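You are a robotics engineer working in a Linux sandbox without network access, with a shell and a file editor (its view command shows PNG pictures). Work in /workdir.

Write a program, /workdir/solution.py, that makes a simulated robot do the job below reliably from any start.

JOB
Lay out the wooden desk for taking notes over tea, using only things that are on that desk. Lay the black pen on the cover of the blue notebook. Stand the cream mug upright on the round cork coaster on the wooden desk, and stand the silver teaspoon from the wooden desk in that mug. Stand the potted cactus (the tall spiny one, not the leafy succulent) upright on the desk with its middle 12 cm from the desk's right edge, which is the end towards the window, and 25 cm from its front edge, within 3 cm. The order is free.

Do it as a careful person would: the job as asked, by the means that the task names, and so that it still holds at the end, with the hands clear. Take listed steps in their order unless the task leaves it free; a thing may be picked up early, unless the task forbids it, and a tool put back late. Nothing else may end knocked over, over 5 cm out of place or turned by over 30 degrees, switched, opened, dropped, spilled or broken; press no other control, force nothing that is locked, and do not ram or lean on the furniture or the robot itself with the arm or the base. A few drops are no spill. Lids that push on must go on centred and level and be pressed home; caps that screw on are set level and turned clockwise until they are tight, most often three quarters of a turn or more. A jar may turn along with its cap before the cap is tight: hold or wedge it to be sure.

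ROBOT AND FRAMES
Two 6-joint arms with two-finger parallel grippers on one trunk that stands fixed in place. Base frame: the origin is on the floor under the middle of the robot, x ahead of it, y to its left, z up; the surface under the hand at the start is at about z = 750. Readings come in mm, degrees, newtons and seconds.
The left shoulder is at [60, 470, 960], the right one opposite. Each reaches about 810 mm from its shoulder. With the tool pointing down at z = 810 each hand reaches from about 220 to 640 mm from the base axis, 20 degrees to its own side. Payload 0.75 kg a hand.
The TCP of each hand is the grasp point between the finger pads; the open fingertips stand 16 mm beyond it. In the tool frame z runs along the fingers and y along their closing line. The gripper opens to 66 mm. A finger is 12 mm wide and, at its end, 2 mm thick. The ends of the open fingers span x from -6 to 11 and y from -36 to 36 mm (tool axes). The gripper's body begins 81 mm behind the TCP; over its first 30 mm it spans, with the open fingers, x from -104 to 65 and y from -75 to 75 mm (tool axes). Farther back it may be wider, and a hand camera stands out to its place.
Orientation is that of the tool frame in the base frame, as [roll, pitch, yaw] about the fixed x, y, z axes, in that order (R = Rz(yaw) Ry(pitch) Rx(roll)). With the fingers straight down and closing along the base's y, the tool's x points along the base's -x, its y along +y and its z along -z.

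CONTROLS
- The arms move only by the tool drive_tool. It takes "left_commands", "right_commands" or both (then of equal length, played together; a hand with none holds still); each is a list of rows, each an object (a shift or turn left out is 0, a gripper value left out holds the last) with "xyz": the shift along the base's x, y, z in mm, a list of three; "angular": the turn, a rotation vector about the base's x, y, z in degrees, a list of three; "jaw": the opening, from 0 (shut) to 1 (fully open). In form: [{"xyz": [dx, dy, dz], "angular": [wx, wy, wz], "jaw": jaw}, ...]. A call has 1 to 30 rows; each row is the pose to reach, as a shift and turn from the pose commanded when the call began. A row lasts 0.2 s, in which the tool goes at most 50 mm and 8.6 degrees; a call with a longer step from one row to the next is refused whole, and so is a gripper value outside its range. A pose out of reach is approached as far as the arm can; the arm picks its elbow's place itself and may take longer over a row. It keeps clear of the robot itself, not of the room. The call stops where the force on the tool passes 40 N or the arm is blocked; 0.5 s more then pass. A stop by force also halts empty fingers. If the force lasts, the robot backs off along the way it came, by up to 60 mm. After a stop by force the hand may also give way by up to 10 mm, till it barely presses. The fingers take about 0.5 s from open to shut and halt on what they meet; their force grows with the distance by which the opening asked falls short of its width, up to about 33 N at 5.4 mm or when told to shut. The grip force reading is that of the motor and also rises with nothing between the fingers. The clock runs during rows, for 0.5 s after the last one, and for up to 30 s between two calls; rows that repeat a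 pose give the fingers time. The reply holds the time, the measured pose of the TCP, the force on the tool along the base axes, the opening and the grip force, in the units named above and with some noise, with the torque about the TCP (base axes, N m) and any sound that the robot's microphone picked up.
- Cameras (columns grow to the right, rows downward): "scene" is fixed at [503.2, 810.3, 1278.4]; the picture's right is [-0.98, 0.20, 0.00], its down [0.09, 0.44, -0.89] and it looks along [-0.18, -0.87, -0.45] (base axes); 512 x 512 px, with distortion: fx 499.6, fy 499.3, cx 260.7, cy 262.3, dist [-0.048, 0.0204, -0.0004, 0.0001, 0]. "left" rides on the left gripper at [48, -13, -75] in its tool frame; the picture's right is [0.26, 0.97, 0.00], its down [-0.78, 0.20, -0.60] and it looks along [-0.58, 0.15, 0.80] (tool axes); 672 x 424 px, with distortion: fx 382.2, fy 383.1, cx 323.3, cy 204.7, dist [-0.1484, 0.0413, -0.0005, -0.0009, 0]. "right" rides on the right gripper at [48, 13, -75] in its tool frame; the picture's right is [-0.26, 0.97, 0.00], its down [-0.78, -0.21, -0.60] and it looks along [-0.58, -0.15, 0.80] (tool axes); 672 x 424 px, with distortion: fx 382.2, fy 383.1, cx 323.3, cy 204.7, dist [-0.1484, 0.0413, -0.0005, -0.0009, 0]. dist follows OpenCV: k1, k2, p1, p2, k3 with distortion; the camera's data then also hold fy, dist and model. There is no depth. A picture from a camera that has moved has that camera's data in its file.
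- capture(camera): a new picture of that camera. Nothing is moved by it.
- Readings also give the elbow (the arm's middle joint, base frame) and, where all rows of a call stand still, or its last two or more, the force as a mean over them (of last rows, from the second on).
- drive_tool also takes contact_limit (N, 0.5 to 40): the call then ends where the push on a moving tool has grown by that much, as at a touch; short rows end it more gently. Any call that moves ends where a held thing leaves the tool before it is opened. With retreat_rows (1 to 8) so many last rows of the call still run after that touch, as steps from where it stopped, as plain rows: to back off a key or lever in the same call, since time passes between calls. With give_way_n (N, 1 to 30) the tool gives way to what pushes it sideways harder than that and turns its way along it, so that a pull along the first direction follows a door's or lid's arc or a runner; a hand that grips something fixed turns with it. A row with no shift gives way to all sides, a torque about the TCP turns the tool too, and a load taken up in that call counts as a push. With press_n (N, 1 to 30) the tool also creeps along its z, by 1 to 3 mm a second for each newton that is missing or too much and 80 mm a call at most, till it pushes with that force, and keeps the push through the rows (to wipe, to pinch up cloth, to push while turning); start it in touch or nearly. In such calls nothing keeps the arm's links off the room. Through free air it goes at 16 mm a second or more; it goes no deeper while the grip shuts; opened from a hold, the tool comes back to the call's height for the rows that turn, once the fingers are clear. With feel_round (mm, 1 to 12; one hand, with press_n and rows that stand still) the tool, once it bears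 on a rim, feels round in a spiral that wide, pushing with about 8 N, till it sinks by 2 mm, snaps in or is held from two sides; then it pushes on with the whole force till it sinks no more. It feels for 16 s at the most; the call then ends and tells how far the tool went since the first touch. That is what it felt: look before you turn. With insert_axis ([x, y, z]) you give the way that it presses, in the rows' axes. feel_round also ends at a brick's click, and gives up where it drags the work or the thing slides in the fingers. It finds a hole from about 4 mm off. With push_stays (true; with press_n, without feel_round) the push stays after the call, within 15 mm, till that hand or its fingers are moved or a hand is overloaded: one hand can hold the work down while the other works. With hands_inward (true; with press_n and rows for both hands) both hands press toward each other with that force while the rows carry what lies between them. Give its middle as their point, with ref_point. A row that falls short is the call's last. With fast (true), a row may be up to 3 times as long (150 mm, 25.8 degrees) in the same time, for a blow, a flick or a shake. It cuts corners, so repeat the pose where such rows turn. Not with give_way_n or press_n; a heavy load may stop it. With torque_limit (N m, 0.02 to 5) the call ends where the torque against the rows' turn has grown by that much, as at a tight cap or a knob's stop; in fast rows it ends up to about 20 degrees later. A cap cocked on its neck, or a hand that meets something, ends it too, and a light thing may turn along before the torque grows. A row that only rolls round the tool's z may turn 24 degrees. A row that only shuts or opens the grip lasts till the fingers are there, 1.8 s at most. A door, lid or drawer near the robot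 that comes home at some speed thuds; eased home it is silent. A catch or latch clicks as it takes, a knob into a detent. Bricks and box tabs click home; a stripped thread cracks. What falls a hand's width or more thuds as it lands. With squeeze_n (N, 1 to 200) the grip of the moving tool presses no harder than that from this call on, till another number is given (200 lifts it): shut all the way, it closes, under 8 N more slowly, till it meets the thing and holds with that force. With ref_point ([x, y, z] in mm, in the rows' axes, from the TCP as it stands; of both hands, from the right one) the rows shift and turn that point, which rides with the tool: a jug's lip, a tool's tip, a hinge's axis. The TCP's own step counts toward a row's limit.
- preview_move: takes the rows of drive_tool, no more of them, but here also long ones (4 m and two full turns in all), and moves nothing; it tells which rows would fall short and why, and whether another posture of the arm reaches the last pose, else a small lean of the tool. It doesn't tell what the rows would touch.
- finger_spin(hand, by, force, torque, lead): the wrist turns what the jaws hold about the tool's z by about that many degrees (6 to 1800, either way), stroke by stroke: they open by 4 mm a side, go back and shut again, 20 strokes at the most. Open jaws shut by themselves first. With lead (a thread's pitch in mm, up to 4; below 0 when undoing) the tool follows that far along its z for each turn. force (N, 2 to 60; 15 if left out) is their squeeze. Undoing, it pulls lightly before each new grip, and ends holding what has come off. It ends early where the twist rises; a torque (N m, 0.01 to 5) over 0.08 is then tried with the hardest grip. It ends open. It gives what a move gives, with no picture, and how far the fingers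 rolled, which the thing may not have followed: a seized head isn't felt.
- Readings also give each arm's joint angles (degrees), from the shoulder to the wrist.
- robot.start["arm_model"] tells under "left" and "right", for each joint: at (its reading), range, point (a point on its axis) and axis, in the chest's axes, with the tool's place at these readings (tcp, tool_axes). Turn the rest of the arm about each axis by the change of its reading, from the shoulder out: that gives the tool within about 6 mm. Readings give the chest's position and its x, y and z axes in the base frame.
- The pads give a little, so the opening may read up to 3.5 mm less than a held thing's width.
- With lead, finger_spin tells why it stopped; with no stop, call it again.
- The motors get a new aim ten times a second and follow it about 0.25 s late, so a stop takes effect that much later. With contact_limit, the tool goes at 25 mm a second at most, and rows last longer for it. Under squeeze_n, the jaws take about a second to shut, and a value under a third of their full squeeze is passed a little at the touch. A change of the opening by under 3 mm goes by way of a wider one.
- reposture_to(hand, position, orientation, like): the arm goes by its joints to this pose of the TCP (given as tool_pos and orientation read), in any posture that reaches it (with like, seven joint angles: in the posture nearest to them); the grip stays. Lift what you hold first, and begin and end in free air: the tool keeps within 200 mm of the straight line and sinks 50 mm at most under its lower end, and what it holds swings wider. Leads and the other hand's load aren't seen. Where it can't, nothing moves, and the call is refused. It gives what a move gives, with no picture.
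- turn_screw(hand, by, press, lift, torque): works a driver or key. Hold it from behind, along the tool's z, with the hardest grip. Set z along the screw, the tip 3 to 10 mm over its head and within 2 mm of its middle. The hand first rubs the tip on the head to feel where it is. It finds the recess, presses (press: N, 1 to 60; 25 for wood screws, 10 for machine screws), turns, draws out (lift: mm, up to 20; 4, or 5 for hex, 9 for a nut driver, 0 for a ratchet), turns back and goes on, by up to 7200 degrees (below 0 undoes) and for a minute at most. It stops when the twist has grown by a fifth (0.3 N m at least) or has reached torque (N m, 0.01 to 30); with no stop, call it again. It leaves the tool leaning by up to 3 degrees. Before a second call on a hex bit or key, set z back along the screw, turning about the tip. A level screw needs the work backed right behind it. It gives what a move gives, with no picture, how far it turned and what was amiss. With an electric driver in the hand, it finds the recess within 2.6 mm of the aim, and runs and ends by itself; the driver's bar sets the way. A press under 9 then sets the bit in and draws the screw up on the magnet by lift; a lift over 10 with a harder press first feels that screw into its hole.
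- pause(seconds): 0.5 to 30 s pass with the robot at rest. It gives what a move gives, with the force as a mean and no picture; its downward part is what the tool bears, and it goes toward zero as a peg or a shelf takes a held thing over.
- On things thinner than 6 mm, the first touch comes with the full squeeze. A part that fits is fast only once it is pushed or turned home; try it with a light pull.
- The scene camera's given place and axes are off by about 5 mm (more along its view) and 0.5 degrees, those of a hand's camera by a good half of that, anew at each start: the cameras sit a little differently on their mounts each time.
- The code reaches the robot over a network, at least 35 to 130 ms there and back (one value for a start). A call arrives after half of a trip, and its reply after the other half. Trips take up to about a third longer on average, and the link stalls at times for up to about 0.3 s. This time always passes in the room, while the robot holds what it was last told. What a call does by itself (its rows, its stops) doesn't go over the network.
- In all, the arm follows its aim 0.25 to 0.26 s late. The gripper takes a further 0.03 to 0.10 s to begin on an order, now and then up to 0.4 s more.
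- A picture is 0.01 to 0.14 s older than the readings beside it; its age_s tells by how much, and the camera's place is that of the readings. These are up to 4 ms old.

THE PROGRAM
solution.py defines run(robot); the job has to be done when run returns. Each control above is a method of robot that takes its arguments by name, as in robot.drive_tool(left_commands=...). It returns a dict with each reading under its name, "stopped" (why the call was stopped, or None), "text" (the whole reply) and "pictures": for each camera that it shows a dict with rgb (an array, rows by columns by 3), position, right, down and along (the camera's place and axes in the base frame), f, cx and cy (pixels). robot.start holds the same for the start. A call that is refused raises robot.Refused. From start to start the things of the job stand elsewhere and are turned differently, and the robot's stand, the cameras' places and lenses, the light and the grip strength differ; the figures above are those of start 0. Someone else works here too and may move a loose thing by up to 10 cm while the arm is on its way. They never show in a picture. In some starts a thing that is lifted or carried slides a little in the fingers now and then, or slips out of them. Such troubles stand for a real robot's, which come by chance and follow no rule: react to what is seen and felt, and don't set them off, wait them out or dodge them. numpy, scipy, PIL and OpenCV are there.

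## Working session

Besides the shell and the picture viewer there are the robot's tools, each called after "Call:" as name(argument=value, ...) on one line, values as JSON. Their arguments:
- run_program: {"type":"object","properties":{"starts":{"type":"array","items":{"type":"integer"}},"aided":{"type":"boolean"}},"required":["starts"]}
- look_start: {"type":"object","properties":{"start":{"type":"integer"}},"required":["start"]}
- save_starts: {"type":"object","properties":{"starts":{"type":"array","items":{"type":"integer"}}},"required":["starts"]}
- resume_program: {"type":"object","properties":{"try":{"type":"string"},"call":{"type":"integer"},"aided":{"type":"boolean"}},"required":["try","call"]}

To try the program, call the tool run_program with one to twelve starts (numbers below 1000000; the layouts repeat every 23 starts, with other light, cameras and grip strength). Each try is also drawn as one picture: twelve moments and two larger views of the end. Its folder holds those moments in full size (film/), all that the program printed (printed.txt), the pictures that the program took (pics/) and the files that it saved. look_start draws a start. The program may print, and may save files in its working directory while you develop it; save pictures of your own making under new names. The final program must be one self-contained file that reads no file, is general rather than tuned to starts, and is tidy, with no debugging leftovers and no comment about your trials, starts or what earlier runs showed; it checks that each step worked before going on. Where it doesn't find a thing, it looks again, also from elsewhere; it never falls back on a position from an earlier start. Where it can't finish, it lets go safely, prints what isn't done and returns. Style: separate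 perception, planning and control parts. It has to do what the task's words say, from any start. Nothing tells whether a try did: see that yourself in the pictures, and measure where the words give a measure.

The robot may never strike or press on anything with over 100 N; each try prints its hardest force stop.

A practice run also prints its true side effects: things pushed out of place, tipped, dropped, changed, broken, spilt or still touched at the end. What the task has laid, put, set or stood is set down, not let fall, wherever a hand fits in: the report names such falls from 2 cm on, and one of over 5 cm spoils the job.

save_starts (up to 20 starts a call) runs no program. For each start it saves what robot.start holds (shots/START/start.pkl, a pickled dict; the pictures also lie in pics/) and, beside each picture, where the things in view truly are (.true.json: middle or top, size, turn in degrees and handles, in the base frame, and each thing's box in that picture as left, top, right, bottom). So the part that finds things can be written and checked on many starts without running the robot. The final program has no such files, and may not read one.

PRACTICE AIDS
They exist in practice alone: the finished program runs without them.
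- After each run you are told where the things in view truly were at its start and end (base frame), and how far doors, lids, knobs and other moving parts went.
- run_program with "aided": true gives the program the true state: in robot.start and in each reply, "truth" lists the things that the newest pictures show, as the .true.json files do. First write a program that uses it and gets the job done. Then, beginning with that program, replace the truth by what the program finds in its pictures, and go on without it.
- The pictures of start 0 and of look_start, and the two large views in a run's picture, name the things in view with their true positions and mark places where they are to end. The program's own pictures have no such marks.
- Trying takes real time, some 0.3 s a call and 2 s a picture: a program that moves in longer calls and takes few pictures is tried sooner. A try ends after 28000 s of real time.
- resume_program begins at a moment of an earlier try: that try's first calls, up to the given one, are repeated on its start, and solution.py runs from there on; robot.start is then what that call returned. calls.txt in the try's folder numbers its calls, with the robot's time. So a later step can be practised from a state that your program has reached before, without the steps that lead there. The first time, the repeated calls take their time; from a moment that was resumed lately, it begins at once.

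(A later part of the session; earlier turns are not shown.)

```bash
cd /workdir && cat src/p5*
```

```text
# ======================================================================================================
# Planning: free space, ways through it, places to look from
# ======================================================================================================

ALOFT_Z = DESK_Z + 150
BODY_SPHERES = np.array([(x, y, -89, 15) for x in (-9, 9) for y in (-62, -31, 0, 31, 62)]
                        + [(50, y, -81, 16) for y in (-13, 13)] + [(-85, y, -118, 27) for y in (-8, 8)]
                        + [(-52, 0, -120, 20), (-16, 0, -118, 28), (0, 0, -145, 34), (0, 0, -175, 34), (0, 0, -200, 38)], float)
FINGER_SPHERES = 24


def other_hand(hand):
    return HANDS[1 - HANDS.index(hand)]


def hand_spheres(gap):
    """The fingers and then the rest of the hand as spheres (x, y, z, radius) in the tool frame."""
    z, edge, side = combinations((15, 5, -9, -27, -47, -67), (0, 1), (-1, 1))
    share = np.minimum((FINGERTIP - z) / 63, 1)
    radius = 1 + 13 * share
    x = np.where(edge, 8 + 7 * share, -1 - 12 * share)
    return np.vstack([np.stack([x, side * (gap / 2 + radius), z, radius], -1), BODY_SPHERES])


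def arm_spheres(model, joints, gap=FULL_GAP):
    """The hand and the forearm as spheres in the base frame, for an array of joint vectors."""
    elbow, wrist, tool = model.chain(joints)
    hand, shares = hand_spheres(gap), np.linspace(0.17, 1, 6)[:, None]
    centres = np.concatenate([transform(tool, hand[:, :3]), wrist[..., None, :] + shares * (elbow - wrist)[..., None, :]], -2)
    radii = np.broadcast_to(np.r_[hand[:, 3], [40] * len(shares)], centres.shape[:-1])
    return np.concatenate([centres, radii[..., None]], -1)


def body_points(name):
    """Points that fill a thing, in its own frame."""
    clouds = []
    for part in SHAPES[name]:
        low, high = part.points.min(0), part.points.max(0)
        if part.is_round:
            clouds += [ring(high[0], z, 12) for z in np.linspace(low[2], high[2], 3)]
        else:
            clouds.append(np.stack(combinations(*[np.linspace(a, b, int((b - a) / 25) + 2) for a, b in zip(low, high)]), -1))
    return np.vstack(clouds)


def slab_distance(sideways, upward):
    return np.hypot(np.maximum(sideways, 0), np.maximum(upward, 0)) + np.minimum(np.maximum(sideways, upward), 0)


def part_distance(points, pose, part):
    """Distance of points from the box or cylinder round a part."""
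    low, high = part.points.min(0), part.points.max(0)
    local = np.abs((points - pose[:3, 3]) @ pose[:3, :3] - (low + high) / 2)
    x, y, z = np.moveaxis(local - (high - low) / 2, -1, 0)
    return slab_distance(norm(local[..., :2]) - high[0] if part.is_round else slab_distance(x, y), z) - part.fringe


def workable(joints, margin=rad(4)):
    """Whether joint vectors keep off the joints' stops, the stretched elbow and the straight wrist."""
    low = np.maximum(JOINT_RANGE[0], rad([-120, -104, 27, -175, 11, -175]))
    with np.errstate(invalid="ignore"):
        return ((joints > low + margin) & (joints < JOINT_RANGE[1] - margin)).all(-1)


def travel(a, b):
    return norm((a - b) * [1.5, 1.5, 1.2, 0.8, 0.8, 0.5])


def joint_line(start, end):
    return np.linspace(start, end, int(np.abs(end - start).max() / rad(1.5)) + 2)


def pose_line(start, end):
    spin = turn_between(start, end)
    shares = np.linspace(0, 1, int(max(norm(end[:3, 3] - start[:3, 3]) / 6, norm(spin) / rad(2))) + 2)[:, None]
    return frame(Rotation.from_rotvec(shares * spin).as_matrix() @ start[:3, :3],
                 start[:3, 3] + shares * (end[:3, 3] - start[:3, 3]))


TRUNK = [Thing("trunk", np.eye(4), [block("grey", TRUNK_LOW, TRUNK_HIGH)])] + [
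    Thing("trunk", upright(*SHOULDER[hand][:2]), [lathe("grey", [(100, 83), (100, 105)]), lathe("grey", [(75, 83), (75, 290)])])
    for hand in HANDS]
Load = namedtuple("Load", "name pose")


class Space:
    """The room that one arm has: the desk, all that stands on it, the trunk and the other arm."""

    def __init__(self, hand, model, scene, others, load=None):
        self.hand, self.model, self.scene, self.others, self.load = hand, model, scene, others, load
        self.obstacles = TRUNK + scene.fixtures() + list(scene.things.values())
        if scene.monitor is None:
            self.obstacles.append(Thing("unseen", np.eye(4), [block("grey", (540, -900, 0), (1500, 900, 1300))]))

    def carrying(self, load):
        space = copy.copy(self)
        space.load = load
        return space

    def without(self, name):
        space = self.carrying(None)
        space.obstacles = [thing for thing in self.obstacles if thing.name != name]
        return space

    def _distances(self, points):
        """For each piece of the surroundings, its name and the distance of the points from it."""
        yield "desk", points[..., 2] - DESK_Z
        if self.scene.clutter is not None:
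            cells = np.clip(DESK_GRID.cell(points), 0, np.array(DESK_GRID.shape) - 1).astype(int)
            yield "clutter", slab_distance(self.scene.clutter[cells[..., 0], cells[..., 1]], points[..., 2] - DESK_Z - 48)
        for thing in self.obstacles:
            for index, part in enumerate(thing.parts):
                yield (thing.name, index), part_distance(points, thing.pose, part)

    @staticmethod
    def _sphere_distance(points, spheres):
        squares = np.sum(points ** 2, -1)[..., None] + np.sum(spheres[:, :3] ** 2, -1) - 2 * points @ spheres[:, :3].T
        return np.min(np.sqrt(np.maximum(squares, 0)) - spheres[:, 3], -1)

    def clearance(self, joints, gap=FULL_GAP, touch=(), load=None):
        """Least free distance round the arm and its load; the fingers and the load may meet what is named in touch."""
        load, good = load or self.load, workable(joints, rad(1))
        spheres = arm_spheres(self.model, np.where(good[..., None], joints, 0), gap)
        points, radii = spheres[..., :3], spheres[..., 3]
        body = slice(FINGER_SPHERES, radii.shape[-1])
        least = np.min(self._sphere_distance(points[..., ::2, :], self.others) - radii[..., ::2], -1) - 35
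        if load:
            carried = transform(self.model.pose(np.nan_to_num(joints)) @ load.pose, body_points(load.name))
            points, radii = np.concatenate([points, carried], -2), np.concatenate([radii, 0 * carried[..., 0]], -1)
        for name, distance in self._distances(points):
            if not (load and name[0] == load.name):
                free = distance - radii
                least = np.minimum(least, np.min(free[..., body] if name in touch or name[0] in touch else free, -1))
        return np.where(good, least, -np.inf)

    def straight(self, start, pose):
        """Joint path on which the tool goes straight to a pose, or None."""
        return self.through(pose_line(self.model.pose(start), pose))

    def through(self, poses):
        path = self.model.solve(poses)
        return path if workable(path, rad(-2)).all() and np.abs(np.diff(path, axis=0)).max() < rad(14) else None

    def is_free(self, path, gap, margin=18.0):
        """Whether a path keeps the margin, or as much of it as its tight ends allow."""
        if path is None:
            return False
        free = self.clearance(path, gap)
        gone = np.r_[0, np.cumsum(norm(np.diff(self.model.pose(path)[:, :3, 3], axis=0)))]
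        needed = np.minimum(free[0] + 0.12 * gone, free[-1] + 0.12 * (gone[-1] - gone)) - 4
        return bool(np.all(free >= np.minimum(needed, margin)))

    def _lowest(self, joints, gap):
        spheres = arm_spheres(self.model, joints, gap)
        lowest = np.min(spheres[..., 2] - spheres[..., 3], -1)
        if self.load:
            carried = transform(self.model.pose(joints) @ self.load.pose, body_points(self.load.name))
            lowest = np.minimum(lowest, carried[..., 2].min(-1))
        return lowest

    def climb(self, joints, gap, height=ALOFT_Z):
        """Joint path that takes the hand above a height without turning it, or None."""
        rise, pose = height - self._lowest(joints, gap), self.model.pose(joints)
        if rise < 5:
            return joints[None]
        inward = unit((SHOULDER[self.hand] - pose[:3, 3]) * [1, 1, 0])
        for aside in [np.zeros(3), 30 * inward, 70 * inward, *ring(50, 0, 8)]:
            path = self.straight(joints, shifted(pose, rise * UP + aside))
            if self.is_free(path, gap, 10):
                return path
        return None

    def route(self, start, end, gap=FULL_GAP, height=ALOFT_Z):
        """Joint path that climbs to a height, crosses and comes down again, or None."""
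        up, down = self.climb(start, gap, height), self.climb(end, gap, height)
        up, down = start[None] if up is None else up, end[None] if down is None else down
        a, b, random = up[-1], down[-1], np.random.default_rng(0)
        tucks = [rad([0, -t, t * bend, 0, 0, 0]) for t in (0, 6, 14, 25, 40) for bend in (0, 0.8)]
        detours = [(tuck, tuck) for tuck in tucks[1:]] + list(rad(random.normal([0, -15, 5, 0, 0, 0], 20, (60, 2, 6))))
        for first, second in detours:
            stops = [a, 0.75 * a + 0.25 * b + first, 0.25 * a + 0.75 * b + second, b]
            path = np.vstack([joint_line(p, q) for p, q in zip(stops, stops[1:])])
            lowest = self._lowest(path, gap)
            if lowest.min() > min(height, lowest[0], lowest[-1]) - 12 and self.is_free(path, gap, 25):
                return np.vstack([up, path, down[::-1]])
        return None

    def level_route(self, start, end, gap):
        """Joint path on which the tool only turns about the vertical, as low as is safe, or None."""
        first, last = self.model.pose(start), self.model.pose(end)
        yaw = yaw_of(last @ inverse(first))
        inward = unit((SHOULDER[self.hand] - (first[:3, 3] + last[:3, 3]) / 2) * [1, 1, 0])
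        shares = np.linspace(0, 1, 70)
        bulge = np.minimum(np.minimum(shares, 1 - shares) * 4, 1)[:, None]
        for rise, aside, spin in itertools.product((0, 40, 85, 125), (0, 60, -60, 130, -130), (yaw, yaw - 2 * np.pi * np.sign(yaw))):
            for turning in (shares, ramp(shares, 0.4, 1), ramp(shares, 0, 0.6)):
                places = first[:3, 3] + shares[:, None] * (last - first)[:3, 3] + rise * UP + bulge * aside * inward
                across = frame(turn(2, spin * turning) @ first[:3, :3], places)
                path = self.through(np.vstack([pose_line(first, across[0]), across, pose_line(across[-1], last)]))
                if self.is_free(path, gap, 14):
                    return path
        return None

    def viewpoints(self, sample, mount, points, near, distance, elevation, seen_from=(), ignore=(), blockers=None,
                   height=ALOFT_Z):
        """Postures from which the hand's camera shows the points, best first; sample is any view of that camera."""
        random, count, middle = np.random.default_rng(1), 9000, points.mean(0)
        axes = tool_axes(random.uniform(-np.pi, np.pi, count), rad(55) * random.random(count), random.uniform(-np.pi, np.pi, count))
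        aims = unit(np.c_[random.uniform(-0.1, 0.1, count), random.uniform(-0.28, 0.12, count), np.ones(count)])
        rays = np.einsum("nij,nj->ni", axes @ mount[:3, :3], aims)
        ranges = distance * random.uniform(0.85, 1.9, count)
        cameras = frame(axes @ mount[:3, :3], middle - rays * ranges[:, None])
        joints = self.model.solve(cameras @ inverse(mount))
        cost = 2 * ranges / distance + 0.7 * travel(joints, near) + (np.arcsin(-rays[:, 2]) - elevation) ** 2 * 6
        for eye in seen_from:
            cost += 4 * ramp(rays @ unit(middle - eye), 0.75, 1)
        pick = np.flatnonzero(workable(joints, rad(8)))
        pick = pick[self._lowest(joints[pick], FULL_GAP) > height - 5]
        pick = pick[np.argsort(cost[pick])[:900]]
        pick = np.concatenate([some[self.clearance(joints[some]) > 25] for some in np.array_split(pick, 12)])
        if not len(pick):
            return joints[pick]
        shown = sample.sample(sample.clear, sample.project(transform(sample.pose @ inverse(cameras[pick]), points))) > 250
        lines = points[:, None] + (cameras[pick, None, None, :3, 3] - points[:, None]) * np.linspace(0.04, 0.9, 20)[:, None]
        for name, free in self._distances(lines):
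            if name not in ("desk", "clutter") and name[0] not in ignore:
                shown &= free.min(-1) > 2
        for line, flags in zip(np.moveaxis(lines, 1, 0), shown.T):
            flags &= self._sphere_distance(line, self.others if blockers is None else blockers).min(-1) > 8
        order = np.argsort(cost[pick] - 8 * shown.mean(1))
        return joints[pick[order[shown.mean(1)[order] > 0.25]]]


# ======================================================================================================
# Planning: grasps and places
# ======================================================================================================

Options = namedtuple("Options", "poses costs")
Handling = namedtuple("Handling", "open_gap held_gap release_gap back_off lift press touch")
HANDLING = {
    "pen": Handling(28, 10, 24, 65, 30, 2.0, ("desk", "clutter", "pen")),
    "spoon": Handling(24, 6, 20, 65, 30, 3.0, ("desk", "clutter", "spoon")),
    "mug": Handling(30, 8, 26, 65, 25, 0.0, ("desk", "clutter", ("mug", 0))),
    "cactus": Handling(FULL_GAP, 58, FULL_GAP, 65, 25, 0.0, ("desk", "clutter", ("cactus", 0))),
}
Pick = namedtuple("Pick", "hand grasp hover put cost")
Put = namedtuple("Put", "goal release above away cost")


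def flat_grasps(thing):
    """Tool poses that pinch a pen or a spoon's handle with the fingertips down on what it lies on."""
    is_spoon = thing.name == "spoon"
    along, tilt, lean, roll = combinations((-52, -44, -36, -28) if is_spoon else (-30, -15, 0, 15, 30),
                                           rad(np.arange(-40, 41, 10)), rad([-24, -12, 0, 12, 24]), (0, np.pi))
    axes = turn(0, lean) @ tool_axes(0.0, tilt, roll)
    tips = transform(frame(axes), [(-2.1, 0, FINGERTIP), (8.9, 0, FINGERTIP)])
    lowest = tips[np.arange(len(tips)), tips[..., 2].argmin(1)]
    pinch = np.c_[(lowest + tips.mean(1))[:, :2] / 2, lowest[:, 2]]
    origins = np.c_[along, 4 * np.tan(lean), 5 * np.abs(np.sin(lean))] - pinch
    if is_spoon:
        costs = np.abs(along + 40) / 30 + np.abs(tilt - rad(25)) * 1.5 + np.abs(lean) * 10
    else:
        costs = np.abs(along) / 30 + np.abs(tilt) * 2 + np.abs(lean) * 5
    return Options(thing.pose @ frame(axes, origins), costs)


def mug_grasps(mug):
    """Tool poses that pinch the mug's wall from above, leaning along the wall."""
    around, tilt, roll = combinations(rad(np.arange(45, 316, 15)), rad(np.arange(-50, 51, 10)), (0, np.pi))
    axes = tool_axes(np.pi / 2, tilt, roll)
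    on_rim = np.c_[np.full(len(tilt), MUG_RADIUS - 3), -7 * np.sin(tilt), np.full(len(tilt), MUG_HEIGHT)]
    poses = frame(turn(2, around)) @ frame(axes, on_rim) @ frame(origin=(-2.5, 0, 16))
    return Options(mug.pose @ poses, tilt ** 2 * 3 + 0.3 * np.abs(np.sin(around)))


def pot_grasps(cactus):
    """Tool poses that take the cactus by its pot, just under the rim."""
    heading, tilt, roll = combinations(rad(np.arange(0, 360, 10)), rad(np.arange(20, 66, 7.5)), (0, np.pi))
    poses = frame(tool_axes(heading, tilt, roll), cactus.place + 47 * UP) @ frame(origin=(-3, 0, 2))
    return Options(poses, (tilt - rad(42)) ** 2 * 4)


GRASPS = {"pen": flat_grasps, "spoon": flat_grasps, "mug": mug_grasps, "cactus": pot_grasps}
TARGET = {"pen": "notebook", "mug": "coaster", "spoon": "mug", "cactus": None}
CACTUS_FROM_FRONT, CACTUS_FROM_RIGHT = 250.0, 120.0


def final_places(name, scene):
    """The poses in which a thing may be let go to do its part of the job."""
    target, yaws = scene.things.get(TARGET[name]), rad(np.arange(0, 360, 15))
    if name == "pen":
        x, y, yaw = combinations((-30, 0, 30), (0,), yaws)
        overhang = np.abs(x) + 71 * np.abs(np.cos(yaw))
        keep = overhang < 64
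        return Options((target.pose @ upright(x, y, yaw, NOTEBOOK_HEIGHT))[keep], (overhang / 60)[keep] ** 2)
    if name == "mug":
        return Options(upright(*target.place[:2], yaws, DESK_Z + COASTER_HEIGHT), np.zeros(len(yaws)))
    if name == "spoon":
        heading, lean = combinations(yaws, rad([8, 14, 20]))
        return Options(spoon_poses_in(target, heading, lean, 42 * np.tan(lean), MUG_FLOOR + 2), np.abs(lean - rad(18)) * 3)
    x, y, yaw = combinations((-12, 0, 12), (-12, 0, 12), yaws)
    goal = scene.desk.point(CACTUS_FROM_FRONT, CACTUS_FROM_RIGHT)
    return Options(upright(goal[0] + x, goal[1] + y, yaw), np.hypot(x, y) / 3)


def is_done(name, scene):
    """Whether a thing is, as far as is known, where the job wants it."""
    thing, target = scene.things.get(name), scene.things.get(TARGET[name])
    if thing is None or TARGET[name] and target is None:
        return False
    if name == "pen":
        ends = transform(inverse(target.pose) @ thing.pose, [(-66, 0, 0), (66, 0, 0)])
        return bool((np.abs(ends[:, :2]) < (77, 105)).all())
    if name == "spoon":
        return scene.spoon_stands() and norm((thing.place - target.place)[:2]) < MUG_RADIUS
    goal = target.place if target else scene.desk.point(CACTUS_FROM_FRONT, CACTUS_FROM_RIGHT)
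    return thing.pose[2, 2] > 0.95 and norm((thing.place - goal)[:2]) < (11 if target else 20)


def tightness(clearance):
    """Cost of passing this close to something."""
    return np.where(clearance < 3, np.inf, 3 * (1 - np.clip(clearance, 0, 25) / 25) ** 2)


def strain(joints):
    """Cost of postures near the ends of the arm's range."""
    cost = ramp(joints[..., 2], rad(55), rad(30)) + ramp(joints[..., 4], rad(35), rad(14))
    return np.where(workable(joints), np.nan_to_num(cost), np.inf)


def backed_off(poses, distance):
    return poses @ frame(origin=(0, 0, -distance))


def plan_puts(space, name, holds, starts, base_costs, places):
    """Ways to set a thing down, best first, as (index of the hold, Put); holds are its poses in the tool frame."""
    handling, model = HANDLING[name], space.model
    release = places.poses @ inverse(holds)[:, None]
    joints = model.solve(release)
    costs = base_costs[:, None] + places.costs + strain(joints) + 0.5 * np.nan_to_num(travel(joints, starts[:, None]))
    order = np.argsort(costs, axis=None)[:min(np.isfinite(costs).sum(), 2400)]
    into_mug = places.poses[0, 2, 0] < -0.5
    touch = ("desk", ("mug", 0) if into_mug else TARGET[name] if places.poses[0, 2, 3] > DESK_Z + 1 else None)
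    for first in range(0, len(order), 400):
        i, j = np.unravel_index(order[first:first + 400], costs.shape)
        poses, load = release[i, j], Load(name, holds[i])
        if into_mug:
            tips = transform(places.poses[j], [SPOON_TIP])[:, 0]
            above = shifted(poses, space.scene.things["mug"].place + (MUG_HEIGHT + 18) * UP - tips)
            away = shifted(backed_off(poses, 35), 25 * UP)
        else:
            above, away = shifted(poses, handling.lift * UP), backed_off(poses, handling.back_off)
        free = [space.clearance(joints[i, j], handling.release_gap, touch, load),
                space.clearance(model.solve(above), handling.held_gap, touch, load),
                space.without(name).clearance(model.solve(away), FULL_GAP)]
        total = costs[i, j] + tightness(np.min(free, 0)) + strain(model.solve(above)) + 0.5 * strain(model.solve(away))
        for k in np.argsort(total)[:np.isfinite(total).sum()]:
            yield i[k], Put(places.poses[j[k]], poses[k], above[k], away[k], total[k])


def carry_path(space, start, put):
    """Joint path that takes the load to the pose above its place, or None."""
    gap, end = HANDLING[space.load.name].held_gap, space.model.solve(put.above)
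    if space.straight(end, put.release) is None:
        return None
    stays_level = (put.above @ inverse(space.model.pose(start)))[2, 2] > 0.96
    path = space.level_route(start, end, gap) if stays_level else None
    if path is None and space.load.name in ("pen", "spoon"):
        path = space.route(start, end, gap, DESK_Z + 40)
    return path


def plan_pick(space, name, places, near):
    """The best grasp of a thing by one arm from which it can be brought to one of the places, or None."""
    thing, handling, model = space.scene.things[name], HANDLING[name], space.model
    grasps, costs = GRASPS[name](thing)
    stages = [grasps, backed_off(grasps, handling.back_off / 2), backed_off(grasps, handling.back_off),
              shifted(grasps, handling.lift * UP)]
    stages = model.solve(np.array(stages))
    costs = costs + strain(stages).max(0)
    grasps, (at, halfway, hover, lifted), costs = grasps[costs < np.inf], stages[:, costs < np.inf], costs[costs < np.inf]
    if not len(costs):
        return None
    holds = inverse(grasps) @ thing.pose
    touch = handling.touch + (("notebook", "coaster") if thing.place[2] > DESK_Z + 1 else ())
    free = [space.clearance(at, handling.open_gap, touch), space.clearance(halfway, handling.open_gap, touch),
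            space.clearance(hover), space.clearance(lifted, handling.held_gap, touch, Load(name, holds))]
    costs = costs + tightness(np.min(free, 0)) + 0.4 * travel(hover, near)
    failures = np.zeros(len(costs))
    for i, put in plan_puts(space, name, holds, lifted, costs, places):
        if failures[i] >= 3:
            continue
        if space.straight(hover[i], grasps[i]) is not None:
            if carry_path(space.carrying(Load(name, holds[i])), lifted[i], put) is not None:
                return Pick(space.hand, grasps[i], hover[i], put, put.cost)
        failures[i] += 1
        if failures.sum() > 24:
            break
    return None
```

```bash
cd /workdir && cat src/p6* src/p7* dev/devtail.py dev/build.sh
```

```text
# ======================================================================================================
# Control
# ======================================================================================================

class Trouble(Exception):
    """A step did not work out."""


class Arms:
    """Drives the soft joints along joint paths, leading each joint by the lag that it has shown in that direction."""

    REST_LAG = rad([0, 0.9, 0.3, 0, 0, 0])
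    USUAL_LAG = rad([[-0.2, 0.05, -0.25, -0.3, -0.4, -0.3], [0.2, 2.5, 0.9, 0.3, 0.4, 0.3]])

    def __init__(self, robot):
        self.robot, self.reply = robot, robot.start
        self.commanded = {hand: self.joints(hand) - self.REST_LAG for hand in HANDS}
        self.lag = {hand: self.USUAL_LAG.copy() for hand in HANDS}
        self.unsure = set()

    def joints(self, hand):
        return NOMINAL_ARM[hand].solve(read_pose(self.reply, hand))

    def gap(self, hand):
        return self.reply[hand + "_finger_gap"]

    def _drive(self, commands, gaps=None, **limits):
        """Sends joint commands as rows, one for each; raises Trouble where the robot stops short."""
        count = max(len(c) for c in commands.values())
        for first in range(0, count, 30):
            rows = {}
            for hand, joints in commands.items():
                joints = joints[np.minimum(np.arange(first, min(first + 30, count)), len(joints) - 1)]
                start, poses = NOMINAL_ARM[hand].pose(self.commanded[hand]), NOMINAL_ARM[hand].pose(joints)
                jaw = {"jaw": float(np.clip(gaps[hand] / FULL_GAP, 0, 1))} if gaps and hand in gaps else {}
                rows[hand + "_commands"] = [{"xyz": (pose - start)[:3, 3].tolist(),
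                                             "angular": np.degrees(turn_between(start, pose)).tolist(), **jaw} for pose in poses]
            self.reply = self.robot.drive_tool(**rows, **limits)
            cut_short = self.reply["stopped"] or ("out of reach" in self.reply["text"] and "a pose was out of reach")
            for hand, joints in commands.items():
                self.commanded[hand] = joints[min(first + 30, len(joints)) - 1]
                if cut_short:
                    self.commanded[hand] = self.joints(hand) - self.REST_LAG
                    self.unsure.add(hand)
            if cut_short:
                note(self.reply["text"])
                raise Trouble(f"the arm stopped: {cut_short}")

    def _commands(self, hand, path, speed):
        """Joint commands, one a row, that take the arm along a path, and the way each joint runs at its end."""
        now = self.joints(hand)
        path = np.vstack([now, path])
        poses = NOMINAL_ARM[hand].pose(path)
        steps = np.max([norm(np.diff(poses[:, :3, 3], axis=0)) / (0.2 * speed),
                        norm(turn_between(poses[:-1], poses[1:])) / rad(7), np.abs(np.diff(path, axis=0)).max(1) / rad(9)], 0)
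        clock = np.r_[0, np.cumsum(steps + 1e-9)]
        paces = np.ones(int(np.ceil(clock[-1])) + 1)
        paces[[0, -1]] = 0.5
        stops = np.stack([np.interp(np.cumsum(paces) / paces.sum() * clock[-1], clock, joint) for joint in path.T], -1)
        commands, turning_point, running = [self.commanded[hand]], now, np.zeros(6)
        for stop in stops:
            moved = np.abs(stop - turning_point) > rad([0.06, 0.06, 0.08, 0.25, 0.2, 0.4])
            running = np.where(moved, np.sign(stop - turning_point), running)
            turning_point = np.where(moved, stop, turning_point)
            command = np.where(running == 0, commands[0], stop - np.where(running > 0, *self.lag[hand]))
            before, after = NOMINAL_ARM[hand].pose(np.array([commands[-1], command]))
            pieces = int(max(norm((after - before)[:3, 3]) / 47, norm(turn_between(before, after)) / rad(8.2))) + 1
            commands.extend(np.linspace(commands[-1], command, pieces + 1)[1:])
        return np.array(commands[1:] + commands[-1:]), running

    def follow(self, paths, speed=200.0, gaps=None, in_free_air=True):
        """Moves one arm or both along joint paths, and learns from how far each joint stays behind."""
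        plans = {hand: self._commands(hand, path, speed) for hand, path in paths.items()}
        self._drive({hand: commands for hand, (commands, _) in plans.items()}, gaps)
        for hand, (_, running) in plans.items():
            lag = self.joints(hand) - self.commanded[hand]
            note("  moved", hand, "miss", (NOMINAL_ARM[hand].pose(self.joints(hand)) - NOMINAL_ARM[hand].pose(paths[hand][-1]))[:3, 3], "run", running.astype(int), "lag", np.degrees(lag), "F", self.reply[hand + "_force"])
            if in_free_air:
                lag = np.clip(lag, self.USUAL_LAG - rad(1.5), self.USUAL_LAG + rad(2))
                self.lag[hand] = np.where([running > 0, running < 0], lag, self.lag[hand])

    def set_gap(self, hand, gap, rows=3, squeeze=200):
        self._drive({hand: np.tile(self.commanded[hand], (rows, 1))}, {hand: gap}, squeeze_n=squeeze)
        return self.gap(hand)

    def relax(self, hand):
        """Aims the joints at where they are, so that the arm neither presses nor creeps."""
        self._drive({hand: np.linspace(self.commanded[hand], self.joints(hand) - self.lag[hand].mean(0), 3)[1:]})

    def regain_command(self, hand):
        """After a stop the commanded pose is not known exactly; this sets it anew. The hand must be in free air."""
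        if hand not in self.unsure:
            return
        joints = self.joints(hand) - self.USUAL_LAG.mean(0)
        pose = NOMINAL_ARM[hand].pose(joints)
        angles = Rotation.from_matrix(pose[:3, :3]).as_euler("xyz", degrees=True)
        try:
            self.reply = self.robot.reposture_to(hand=hand, position=pose[:3, 3].tolist(), orientation=angles.tolist(),
                                                 like=list(self.reply[hand + "_joint angles"]))
        except self.robot.Refused:
            return
        self.commanded[hand], self.lag[hand] = joints, self.USUAL_LAG.copy()
        self.unsure.discard(hand)


# ======================================================================================================
# The job
# ======================================================================================================

SURVEY = [((420, -430, 1020), (20, 15, -130)), ((350, -440, 1140), (85, -25, -20)), ((400, -320, 1100), (-5, 10, -100)),
          ((360, -300, 1040), (20, 20, 0)), ((420, -150, 1100), (35, 15, 100)), ((280, -190, 1110), (-10, -30, 0)),
          ((310, -160, 1070), (0, -10, -30))]
REST = ((330, -440, 1080), (20, 0, 0))
ORDER = ("pen", "mug", "spoon", "cactus")
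WORDS = {"pen": "the pen is not on the notebook", "mug": "the mug is not on the coaster",
         "spoon": "the teaspoon is not in the mug", "cactus": "the cactus is not in its place"}


def posture(hand, station):
    """Joint vector for a station that is given for the right hand as place and (heading, tilt, roll) in degrees."""
    mirror = 1 if hand == "right" else -1
    place, angles = np.multiply(station[0], (1, mirror, 1)), rad(station[1]) * (mirror, 1, mirror)
    return NOMINAL_ARM[hand].solve(frame(tool_axes(*angles), place))


def key_points(thing):
    """A few points that a picture of the thing should show."""
    points = transform(thing.pose, body_points(thing.name))
    chosen = [points[np.argmax(norm(points - points.mean(0)))]]
    while len(chosen) < 9:
        chosen.append(points[np.argmax(norm(points[:, None] - np.array(chosen)).min(1))])
    return np.array(chosen)


class Job:
    """Ties perception, planning and control together."""

    def __init__(self, robot):
        self.robot, self.arms, self.scene = robot, Arms(robot), Scene()
        self.calibration = Calibration(robot.start)
        self.loads = dict.fromkeys(HANDS)
        self.samples = {hand: self.view_of(hand, robot.start["pictures"][hand], alone=True) for hand in HANDS}

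    # ---- the arms in the room

    def model(self, hand):
        return self.calibration.arm(hand)

    def tool(self, hand):
        return self.model(hand).pose(self.arms.joints(hand))

    def spheres(self, hand, joints=None):
        joints = self.arms.joints(hand) if joints is None else joints
        return arm_spheres(self.model(hand), joints, self.arms.gap(hand)).reshape(-1, 4)

    def space(self, hand, other_joints=None, scene=None):
        others = self.spheres(other_hand(hand), other_joints)
        return Space(hand, self.model(hand), scene or self.scene, others, self.loads[hand])

    def go(self, hand, joints):
        """Takes a hand to a posture by a free way; tells whether there was one."""
        path = self.space(hand).route(self.arms.joints(hand), joints, self.arms.gap(hand))
        if path is not None:
            self.arms.follow({hand: path})
        return path is not None

    def rest(self, hand):
        if travel(self.arms.joints(hand), posture(hand, REST)) > 0.15:
            self.go(hand, posture(hand, REST))

    def slide(self, hand, pose, speed=60.0, gap=None, in_free_air=True):
        """Moves the tool straight to a pose."""
        path = self.space(hand).straight(self.arms.joints(hand), pose)
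        if path is None:
            raise Trouble("the arm cannot go straight there")
        self.arms.follow({hand: path}, speed, None if gap is None else {hand: gap}, in_free_air)

    def settle(self, hand, pose, tolerance=1.2):
        """Corrects the tool's place till the readings show it at a pose."""
        for _ in range(4):
            if norm((self.tool(hand) - pose)[:3, 3]) < tolerance:
                return
            self.slide(hand, pose)

    # ---- looking

    def view_of(self, camera, picture, alone=False):
        """A calibrated view with the robot's own parts masked."""
        view = View(camera, picture)
        if camera in HANDS:
            view.joints = NOMINAL_ARM[camera].solve(view.stated @ inverse(self.calibration.stated_mount[camera]))
        view.pose = self.calibration.camera_pose(view)
        for hand in HANDS:
            if hand == camera:
                tool = view.pose @ inverse(self.calibration.mount(hand))
                for side in (-1, 1):
                    view.hide(transform(tool, finger_corners(self.arms.gap(hand), side)), 8 if self.calibration.views else 18)
            elif not alone:
                view.hide_spheres(self.spheres(hand))
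        return view

    def photograph(self, camera):
        for hand, load in self.loads.items():
            if load:
                self.scene.things[load.name] = Thing(load.name, self.tool(hand) @ load.pose)
        return self.view_of(camera, self.robot.capture(camera=camera)["pictures"][camera])

    def viewpoints(self, hand, points, distance=240, elevation=rad(58), near=None, space=None, **wishes):
        near = self.arms.joints(hand) if near is None else near
        return (space or self.space(hand)).viewpoints(self.samples[hand], self.calibration.mount(hand), points, near,
                                                      distance, elevation, **wishes)

    def look(self, hands, points, **wishes):
        """Takes a picture of some points with the first of the hands that can show them; else None."""
        for hand in hands:
            if not self.loads[hand] and any(self.go(hand, joints) for joints in self.viewpoints(hand, points, **wishes)[:6]):
                return self.photograph(hand)
        return None

    def nearest_hands(self, place):
        return sorted(HANDS, key=lambda hand: norm(self.tool(hand)[:3, 3] - place) + norm(SHOULDER[hand] - place))

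    def survey(self):
        """Looks over the desk from high up, calibrates, and finds the desk and all that is on it."""
        views = [self.view_of(hand, self.robot.start["pictures"][hand]) for hand in HANDS]
        for station in SURVEY:
            self.arms.follow({hand: joint_line(self.arms.joints(hand), posture(hand, station)) for hand in HANDS})
            views += [self.photograph(camera) for camera in HANDS + ("scene",) * (station == SURVEY[1])]
        self.arms.follow({hand: joint_line(self.arms.joints(hand), posture(hand, REST)) for hand in HANDS})
        self.calibration.learn(views)
        scene, sights = self.scene, [Sight(view) for view in views if view.camera in HANDS]
        scene.desk = find_desk(self.calibration.grains, sights)
        if scene.desk is None:
            raise Trouble("the wooden desk was not found")
        scene.monitor, eyes = find_monitor(sights), []
        while scene.monitor is None and len(eyes) < 5:
            back = transform(scene.desk.pose, [(560, y, z) for y in (220, 400, 580) for z in (140, 240)])
            view = self.look(self.nearest_hands(back.mean(0)), back, distance=380, elevation=rad(25), seen_from=eyes[:-1],
                             height=DESK_Z + 220)
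            if view is None:
                break
            eyes.append(view.eye)
            sights.append(Sight(view))
            scene.monitor = find_monitor(sights)
        scene.take_stock(sights)
        self.calibration.polish(list(scene.things.values()))
        for name in list(scene.things):
            scene.relocate(name, sights, 20)
        scene.map_clutter(sights)
        self.find_edges(sights)

    def find_edges(self, sights):
        """Measures the desk's edges, with low looks under the trunk where that hides one."""
        scene, eyes = self.scene, []
        for _ in range(4):
            scene.desk = find_desk(self.calibration.grains, sights)
            if all(scene.desk.edges_seen):
                return
            across, along = combinations((-80, -50, -20), (20, 90, 160))
            local = (along + 150, across) if scene.desk.edges_seen[0] else (across, along)
            points = transform(scene.desk.pose, np.c_[local[0], local[1], 0 * along])
            view = self.look(("right", "left"), points, distance=300, elevation=rad(15), seen_from=eyes, height=DESK_Z + 30)
            if view is None:
                return
            eyes.append(view.eye)
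            self.calibration.extend(view, list(scene.things.values()))
            sights.append(Sight(view))

    def locate(self, name, hands=None, near=None):
        """Looks at a thing from close by, then from elsewhere, then all over the desk; tells whether it was found."""
        scene, sights = self.scene, []
        for distance in (230, 330, 420) if name in scene.things else ():
            thing = scene.things[name]
            view = self.look(hands or self.nearest_hands(thing.place), key_points(thing), distance=distance, near=near,
                             elevation=rad(50 if name in ("mug", "cactus") else 62), ignore=(name, "notebook", "coaster"),
                             seen_from=[sight.view.eye for sight in sights])
            if view:
                self.calibration.extend(view, list(scene.things.values()))
                sights.append(Sight(view))
                if scene.relocate(name, sights):
                    self.check_bystanders(sights, name)
                    return True
        return self.search(name, sights)

    def search(self, name, sights):
        """Forgets where a thing was, and sweeps the desk for it."""
        self.scene.things.pop(name, None)
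        for u, v in ((150, 150), (420, 150), (150, 450), (400, 400), (200, 680), (580, 100)):
            points = self.scene.desk.point(u, v) + ring(110, 0, 8)
            hands = sorted(HANDS, key=lambda hand: norm(SHOULDER[hand] - points.mean(0)))
            self.rest(hands[1])
            view = self.look(hands, points, distance=380, elevation=rad(65), ignore=tuple(SHAPES))
            if view:
                sights.append(Sight(view))
        self.scene.take_stock(sights)
        return name in self.scene.things

    def check_bystanders(self, sights, *but):
        """Follows up things that the pictures show to have been moved; tells whether there were any."""
        held = [load.name for load in self.loads.values() if load]
        gone = self.scene.gone_from_place([name for name in self.scene.things if name not in held + list(but)], sights)
        return any([self.scene.relocate(name, sights) for name in gone])

    # ---- moving a thing

    def plan(self, name, places, hands=HANDS, scene=None):
        """The best pick by one of the hands, with the other one at rest; or None."""
        picks = [plan_pick(self.space(hand, posture(other_hand(hand), REST), scene), name, places, self.arms.joints(hand))
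                 for hand in hands]
        note("plan", name, [p and (p.hand, round(p.cost, 2)) for p in picks])
        return min(filter(None, picks), key=lambda pick: pick.cost, default=None)

    def approach(self, name, places, pick):
        """Brings the open hand over the thing till a picture from there shows it where the grasp expects it."""
        hand = pick.hand
        self.rest(other_hand(hand))
        if not self.locate(name, [hand], pick.hover):
            raise Trouble(f"the {name} was not found")
        pick = self.plan(name, places, [hand])
        if pick is None or not self.go(hand, pick.hover):
            raise Trouble(f"there is no way to the {name}")
        expected, view = self.scene.things[name], self.photograph(hand)
        self.calibration.extend(view, list(self.scene.things.values()))
        sights = [Sight(view)]
        if not self.scene.relocate(name, sights) or self.check_bystanders(sights, name):
            raise Trouble(f"things are not as they were round the {name}")
        change = self.scene.things[name].pose @ inverse(expected.pose)
        shift = self.scene.things[name].place - expected.place
        if norm(shift) > 15 or name != "cactus" and abs(np.sin(yaw_of(change))) > 0.3:
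            raise Trouble(f"the {name} has been moved")
        if name in ("mug", "cactus"):
            return shifted(pick.grasp, shift)
        about = frame(origin=expected.place)
        return shifted(about @ frame(turn(2, np.arctan(np.tan(yaw_of(change))))) @ inverse(about) @ pick.grasp, shift)

    def grasp(self, hand, name, grasp):
        """Closes in on the thing, grips it and lifts it."""
        handling, thing = HANDLING[name], self.scene.things[name]
        ready = backed_off(grasp, 14 if handling.press else 42)
        self.slide(hand, ready, gap=handling.open_gap)
        self.settle(hand, ready)
        self.slide(hand, shifted(grasp, -handling.press * UP), 35, in_free_air=not handling.press)
        miss = (self.tool(hand) - grasp)[:3, 3]
        note("grasp miss", miss, miss @ grasp[:3, :3])
        if norm(miss) > 8:
            raise Trouble(f"the fingers met something on the way to the {name}")
        if not handling.press:
            self.arms.relax(hand)
        gap = self.arms.set_gap(hand, 0, 5)
        tool = self.tool(hand)
        off_centre = transform(inverse(tool), [grasp[:3, 3]])[0, 1]
        self.loads[hand] = Load(name, frame(origin=(0, -off_centre, 0)) @ inverse(tool) @ thing.pose)
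        note("gripped", name, gap, (tool - grasp)[:3, 3])
        self.check_grip(hand)
        self.slide(hand, shifted(tool, handling.lift * UP), 50)
        self.check_grip(hand)

    def check_grip(self, hand):
        name = self.loads[hand].name
        expected = HANDLING[name].held_gap
        note("gap", self.arms.gap(hand))
        if not max(expected - 14, 0.6) < self.arms.gap(hand) < expected + 9:
            raise Trouble(f"the fingers do not hold the {name}")

    def carry(self, hand, places):
        """Takes the load to just above the best of the places."""
        space, load, joints = self.space(hand), self.loads[hand], self.arms.joints(hand)
        for _, put in itertools.islice(plan_puts(space, load.name, load.pose[None], joints[None], np.zeros(1), places), 30):
            path = carry_path(space, joints, put)
            if path is not None:
                self.arms.follow({hand: path}, 130)
                self.check_grip(hand)
                return put
        raise Trouble(f"there is no way to carry the {load.name}")

    def target_shift(self, hand, target):
        """Looks at the target with the free hand, and tells how far it is from where it was taken to be."""
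        before = self.scene.things[target].place
        if not self.locate(target, [other_hand(hand)]):
            raise Trouble(f"the {target} was not found")
        return self.scene.things[target].place - before

    def set_down(self, hand, put):
        """Lowers the load till it is borne, lets go and draws the hand back."""
        name = self.loads[hand].name
        handling, into_mug = HANDLING[name], put.goal[2, 0] < -0.5
        if into_mug:
            self.settle(hand, put.above, 3)
        ready = shifted(put.release, 10 * UP)
        self.slide(hand, ready)
        self.settle(hand, ready, 2)
        self.slide(hand, shifted(put.release, -2 * UP), 25, in_free_air=False)
        note("put miss", (self.tool(hand) - put.release)[:3, 3])
        self.check_grip(hand)
        self.arms.relax(hand)
        self.arms.set_gap(hand, handling.release_gap)
        self.loads[hand], self.scene.things[name] = None, Thing(name, put.goal)
        self.slide(hand, put.away, 50)
        self.arms.set_gap(hand, FULL_GAP, 1)

    def move(self, name, pick, resting_places=None):
        """Brings a thing to its final place, or else to one of some places on the desk."""
        hand, target = pick.hand, None if resting_places else TARGET[name]

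        def places():
            return resting_places or final_places(name, self.scene)

        self.grasp(hand, name, self.approach(name, places(), pick))
        for _ in range(3):
            put = self.carry(hand, places())
            shift = self.target_shift(hand, target) if target else np.zeros(3)
            if norm(shift) < 8:
                self.set_down(hand, Put(*[shifted(pose, shift) for pose in put[:4]], put.cost))
                return
            self.rest(other_hand(hand))
        raise Trouble(f"the {target} does not stay in its place")

    def recover(self):
        """Sets down what the hands hold, opens them and lifts them clear."""
        for hand in HANDS:
            load = self.loads[hand]
            if load:
                pose = self.tool(hand) @ load.pose
                self.scene.things[load.name] = Thing(load.name, upright(*pose[:2, 3], yaw_of(pose)))
                self.loads[hand] = None
                self.arms.set_gap(hand, HANDLING[load.name].release_gap)
            if self.tool(hand)[2, 3] < ALOFT_Z:
                self.slide(hand, backed_off(self.tool(hand), 50))
            self.arms.regain_command(hand)
            self.arms.set_gap(hand, FULL_GAP, 1)

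    def work(self):
        self.survey()
        for name in ORDER:
            for _ in range(3):
                if is_done(name, self.scene):
                    break
                pick = self.plan(name, final_places(name, self.scene))
                if pick is None:
                    break
                try:
                    self.move(name, pick)
                except Trouble as trouble:
                    print(f"{name}: {trouble}")
                    self.recover()
                self.locate(name)
        for hand in HANDS:
            self.rest(hand)
        print([name for name in ORDER if not is_done(name, self.scene)])


def run(robot):
    Job(robot).work()


# ---- development only
import pickle as _pk, time as _tm, traceback as _tb, builtins as _bi
np.set_printoptions(suppress=True, linewidth=250, precision=2, legacy='1.25')
_LOG, _NOTES, _ECHO = [], [], [False]
def note(*a):
    _NOTES.append('[%d] ' % len(_LOG) + ' '.join(str(x) for x in a))
    if _ECHO[0]: _bi.print(_NOTES[-1])
def print(*a):
    note('PRINT', *a); _bi.print(*a)
class _Rec:
    def __init__(s, r): s.r, s.start, s.Refused = r, r.start, r.Refused
    def __getattr__(s, n):
        def f(**k):
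            try: o = getattr(s.r, n)(**k)
            except s.Refused as e:
                _LOG.append((n, k, str(e))); note('REFUSED', n, e); raise
            _LOG.append((n, k, dict(o))); return o
        return f
_run = run
def run(robot):
    t = _tm.process_time()
    try: _run(_Rec(robot))
    except Exception: print(_tb.format_exc()[-700:])
    _bi.print('cpu %.0f calls %d' % (_tm.process_time() - t, len(_LOG)))
    open('notes.txt', 'w').write('\n'.join(_NOTES)); _pk.dump((dict(robot.start), _LOG), open('rec.pkl', 'wb'))
#!/bin/bash
cd /workdir; cat src/p*.py dev/devtail.py > dev/sol.py; cp dev/sol.py solution.py
```

```bash
cd /workdir && ls runs/009_start2 runs/009_start2/film && tail -60 runs/009_start2/notes.txt | cut -c1-330; cat dev/t10.py dev/common.py
```

```text
runs/009_start2:
calls.txt
film
film.png
notes.txt
pics
printed.txt
rec.pkl
solution.py

runs/009_start2/film:
00_0s.png
01_15s.png
02_63s.png
03_84s.png
04_101s.png
05_122s.png
06_153s.png
07_181s.png
08_216s.png
09_255s.png
10_299s.png
11_356s.png
[145]   moved right miss [ 4.17  2.4  10.32] run [ 1 -1  1 -1  1  1] lag [-0.17  2.23 -0.29  0.75 -0.25 -0.72] F [11.2, 8.4, -8.8]
[145] gap 52.6
[146]   moved right miss [2.33 1.9  8.17] run [ 1  1  1 -1 -1  1] lag [ 0.04 -0.46 -0.26  0.05  0.65 -0.16] F [-3.6, -1.1, 14.4]
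[147]   moved right miss [2.83 2.9  7.57] run [-1  1  0  1 -1 -1] lag [ 0.27 -1.35 -0.25 -0.68  0.82 -0.5 ] F [-9.9, -3.7, 22.4]
[148]   moved right miss [2.43 2.8  7.17] run [-1  1  0  1  0  0] lag [ 0.42 -2.23 -0.28 -1.5   0.78 -0.1 ] F [-9.5, -4.4, 29.8]
[149]   moved right miss [1.03 2.9  5.87] run [-1  1  0  1  0  0] lag [ 0.6  -2.26 -0.41 -1.24  0.7   0.2 ] F [-10.4, -2.6, 28.4]
[150]   moved right miss [2.53 3.2  6.27] run [-1  1  1 -1  0 -1] lag [ 0.71 -2.18 -0.39 -0.54  0.67 -0.19] F [-9.5, 2.9, 27.6]
[151] time: 304.8
left_tool_pos: [329.0, 441.4, 1074.5]
left_orientation: [179.9, -0.8, 159.1]
left_force: [3.9, 1.4, 3.3]
left_moment: [-0.07, 0.24, 0.0]
left_finger_gap: 65.6
left_gripper_force: 0.1
left_joint angles: [6.3, -16.2, 0.0, 104.4, -0.3, 92.6, -14.6]
left_elbow: [34.0, 473.1, 1265.2]
right_tool_pos: [423.2, -261.3, 812.3]
right_orientation: [177.2, 41.6, 159.3]
right_force: [-0.1, 0.8, 2.4]
right_moment: [0.21, 0.25, 0.07]
right_finger_gap: 52.4
right_gripper_force: 32.5
right_joint angles: [46.3, 23.5, 0.0, 122.7, -74.6, 37.8, 129.4]
right_elbow: [180.9, -344.0, 1210.9]
right joints allow a turn about the tool's z of: [40.0, -300.0]
chest position: [-0.1, -0.0, 959.9]
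chest axes: [[1.0, 0.0, 0.0001], [0.0, 1.0, 0.0], [-0.0001, 0.0, 1.0]]
stops so far: 1, the hardest at 40 N
stopped in row 5 (right hand): the force on the tool passed its limit at 40 N (the readings are from after the stop); the commanded pose is now the measured one
[151] PRINT cactus: the arm stopped: stopped in row 5 (right hand): the force on the tool passed its limit at 40 N (the readings are from after the stop); the commanded pose is now the measured one
[154]   moved right miss [-3.38 -3.06 -2.63] run [ 1 -1  1  1  1 -1] lag [-0.04  2.13  0.02 -0.12 -0.31  0.72] F [8.7, 8.6, -8.6]
[157]   moved right miss [ 0.72 -0.31 -0.96] run [-1  1 -1  1  1  1] lag [-0.01  0.22  0.79 -0.02 -0.42 -0.46] F [-9.8, -12.4, -1.8]
[158] relocate cactus [ 426. -261.  750.] [(array([ 418.6, -267.6,  750. ]), 0.18, 0.35, 1.0), (array([ 379.1, -255.5,  750. ]), 0.02, 0.09, 0.88)]
[159]   moved right miss [-2.35  0.22  3.22] run [ 1 -1  1  1  1 -1] lag [ 0.08  1.64 -0.02  0.18 -0.36  0.21] F [8.9, 11.8, -1.7]
[160] relocate cactus [ 426. -261.  750.] [(array([ 418.6, -267.6,  750. ]), 0.15, 0.29, 2.0), (array([ 343.8, -281.4,  750. ]), 0.05, 0.14, 1.82), (array([ 379.1, -234.4,  750. ]), 0.03, 0.13, 2.0), (array([ 310.6, -258.2,  750. ]), 0.01, 0.05, 1.41)]
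[161]   moved right miss [-1.24 -0.25  0.08] run [-1 -1 -1  1 -1 -1] lag [ 0.32  1.27  1.18 -0.4   0.17  0.58] F [1.7, 0.1, -5.8]
[162] relocate cactus [ 426. -261.  750.] [(array([ 418.8, -269.1,  750. ]), 0.14, 0.27, 3.0), (array([ 340.8, -284.2,  750. ]), 0.04, 0.12, 2.82), (array([ 372.6, -233.2,  750. ]), 0.03, 0.13, 2.98)]
[163]   moved right miss [ 0.05 -1.2   3.31] run [ 1  1 -1  1  1 -1] lag [-0.23 -0.16  1.05 -0.14 -0.16 -0.05] F [-14.4, -4.1, -4.7]
[165]   moved right miss [ 1.5  -4.91 -0.71] run [-1  1 -1 -1 -1  1] lag [-0.31  0.19  0.59  0.4   0.62 -0.82] F [-16.3, -2.0, -3.3]
[167]   moved right miss [ 1.3  1.3 -2.1] run [-1 -1  1  1  1  1] lag [-0.14  1.53  0.14 -0.04 -0.56 -0.25] F [13.2, 1.1, 5.0]
[168]   moved left miss [ 2.06  2.68 -3.6 ] run [-1  1 -1 -1 -1 -1] lag [1.   0.93 0.83 0.04 0.42 1.3 ] F [-9.3, 9.0, -2.3]
[170]   moved left miss [ 1.9  -0.53 -0.21] run [ 1  1 -1 -1 -1 -1] lag [ 0.73  1.62  0.19 -0.87  1.21  1.9 ] F [-14.7, 8.8, 0.3]
[172]   moved left miss [-1.97 -3.19 -7.52] run [ 1 -1 -1  1  1 -1] lag [ 0.4   2.35  1.57 -0.68 -1.9   1.24] F [10.4, -4.4, -1.4]
[174]   moved left miss [-4.9  2.8 -3.5] run [ 1 -1  1  1  1  1] lag [ 0.43  2.6   0.27 -0.07 -0.7   0.58] F [12.5, -0.9, 5.3]
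[175]   moved right miss [-0.42 -0.18 -1.  ] run [ 1  1 -1 -1 -1 -1] lag [-0.32 -0.09  1.26  0.54 -0.06  0.06] F [-18.8, -8.0, -1.9]
[176] search cactus [(array([ 389., -278.,  750.]), 0.07, 0.21, 3.98), (array([ 341., -285.,  750.]), 0.03, 0.1, 3.82), (array([ 382., -235.,  750.]), 0.02, 0.1, 4.3)]
[176] PRINT robot))
         ~~~~^^^^^^^^^^^^^
  File "solution.py", line 1758, in run
    Job(robot).work()
    ~~~~~~~~~~~~~~~^^
  File "solution.py", line 1743, in work
    pick = self.plan(name, final_places(name, self.scene))
  File "solution.py", line 1613, in plan
    picks = [plan_pick(self.space(hand, posture(other_hand(hand), REST), scene), name, places, self.arms.joints(hand))
             ~~~~~~~~~^^^^^^^^^^^^^^^^^^^^^^^^^^^^^^^^^^^^^^^^^^^^^^^^^^^^^^^^^^^^^^^^^^^^^^^^^^^^^^^^^^^^^^^^^^^^^^^^
  File "solution.py", line 1279, in plan_pick
    thing, handling, model = space.scene.things[name], HANDLING[name], space.model
                             ~~~~~~~~~~~~~~~~~~^^^^^^
KeyError: 'cactus'
# offline planning test on true layouts
from t8 import *
import json,glob
def truescene(st):
    tr={}
    for f in glob.glob(f'shots/{st}/pics/*.true.json')+glob.glob(f'shots/{st+23}/pics/*.true.json'):
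        for t in json.load(open(f))['things']:
            if not(t['name']=='coaster' and 'top' in t): tr[t['name']]=t
    sc=Scene(); D=tpose(tr,'desk window end'); sc.desk=Desk(D,[1,1])
    sc.monitor=Thing('monitor',D@upright(500,232,np.arctan2(-.49,.87),0),[block('blue',(-4,0,65),(32,524,380))])
    for n in TN: sc.things[n]=Thing(n,tpose(tr,TN[n]))
    return sc
def space(h,sc): return Space(h,NOMINAL_ARM[h],sc,arm_spheres(NOMINAL_ARM[other_hand(h)],posture(other_hand(h),REST)))
if __name__=='__main__':
  for st in range(23):
    try: sc=truescene(st)
    except KeyError as e: print(st,'missing',e); continue
    o=[]; t=time.time()
    for n in ORDER:
        P=[plan_pick(space(h,sc),n,final_places(n,sc),posture(h,REST)) for h in HANDS]
        p=min(filter(None,P),key=lambda p:p.cost,default=None)
        o.append('%s %s'%(n,'NONE             ' if p is None else '%s %.1f t%2.0f/%2.0f n%d'%(p.hand[0],p.cost,np.degrees(np.arccos(-p.grasp[2,2])),np.degrees(np.arccos(min(1,-p.put.release[2,2]))),sum(x is not None for x in P))))
        sc.things[n]=Thing(n,p.put.goal if p else final_places(n,sc).poses[0])
    print('%2d'%st,' | '.join(o),'%.1fs'%(time.time()-t))
from t_cal import *
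from an import tile
def loadc(p):
    cal,V,tr=load(p); cal.errors=pickle.load(open(p.replace('log.pkl','cal.pkl'),'rb'))
    for v in V: v.pose=cal.camera_pose(v)
    return cal,V,tr
def tpose(tr,n):
    t=tr[n]
    if n=='desk window end':
        return upright(*t['top'][:2],rad(t['yaw']+90))@frame(origin=(-150,-200,0))
    P=upright(*t['centre'][:2],rad(t['yaw']))
    return P@frame(origin=(-19,0,0)) if n=='mug' else P
def rectpts(l,w,z): return np.array([[l/2,w/2,z],[l/2,-w/2,z],[-l/2,-w/2,z],[-l/2,w/2,z]])
```

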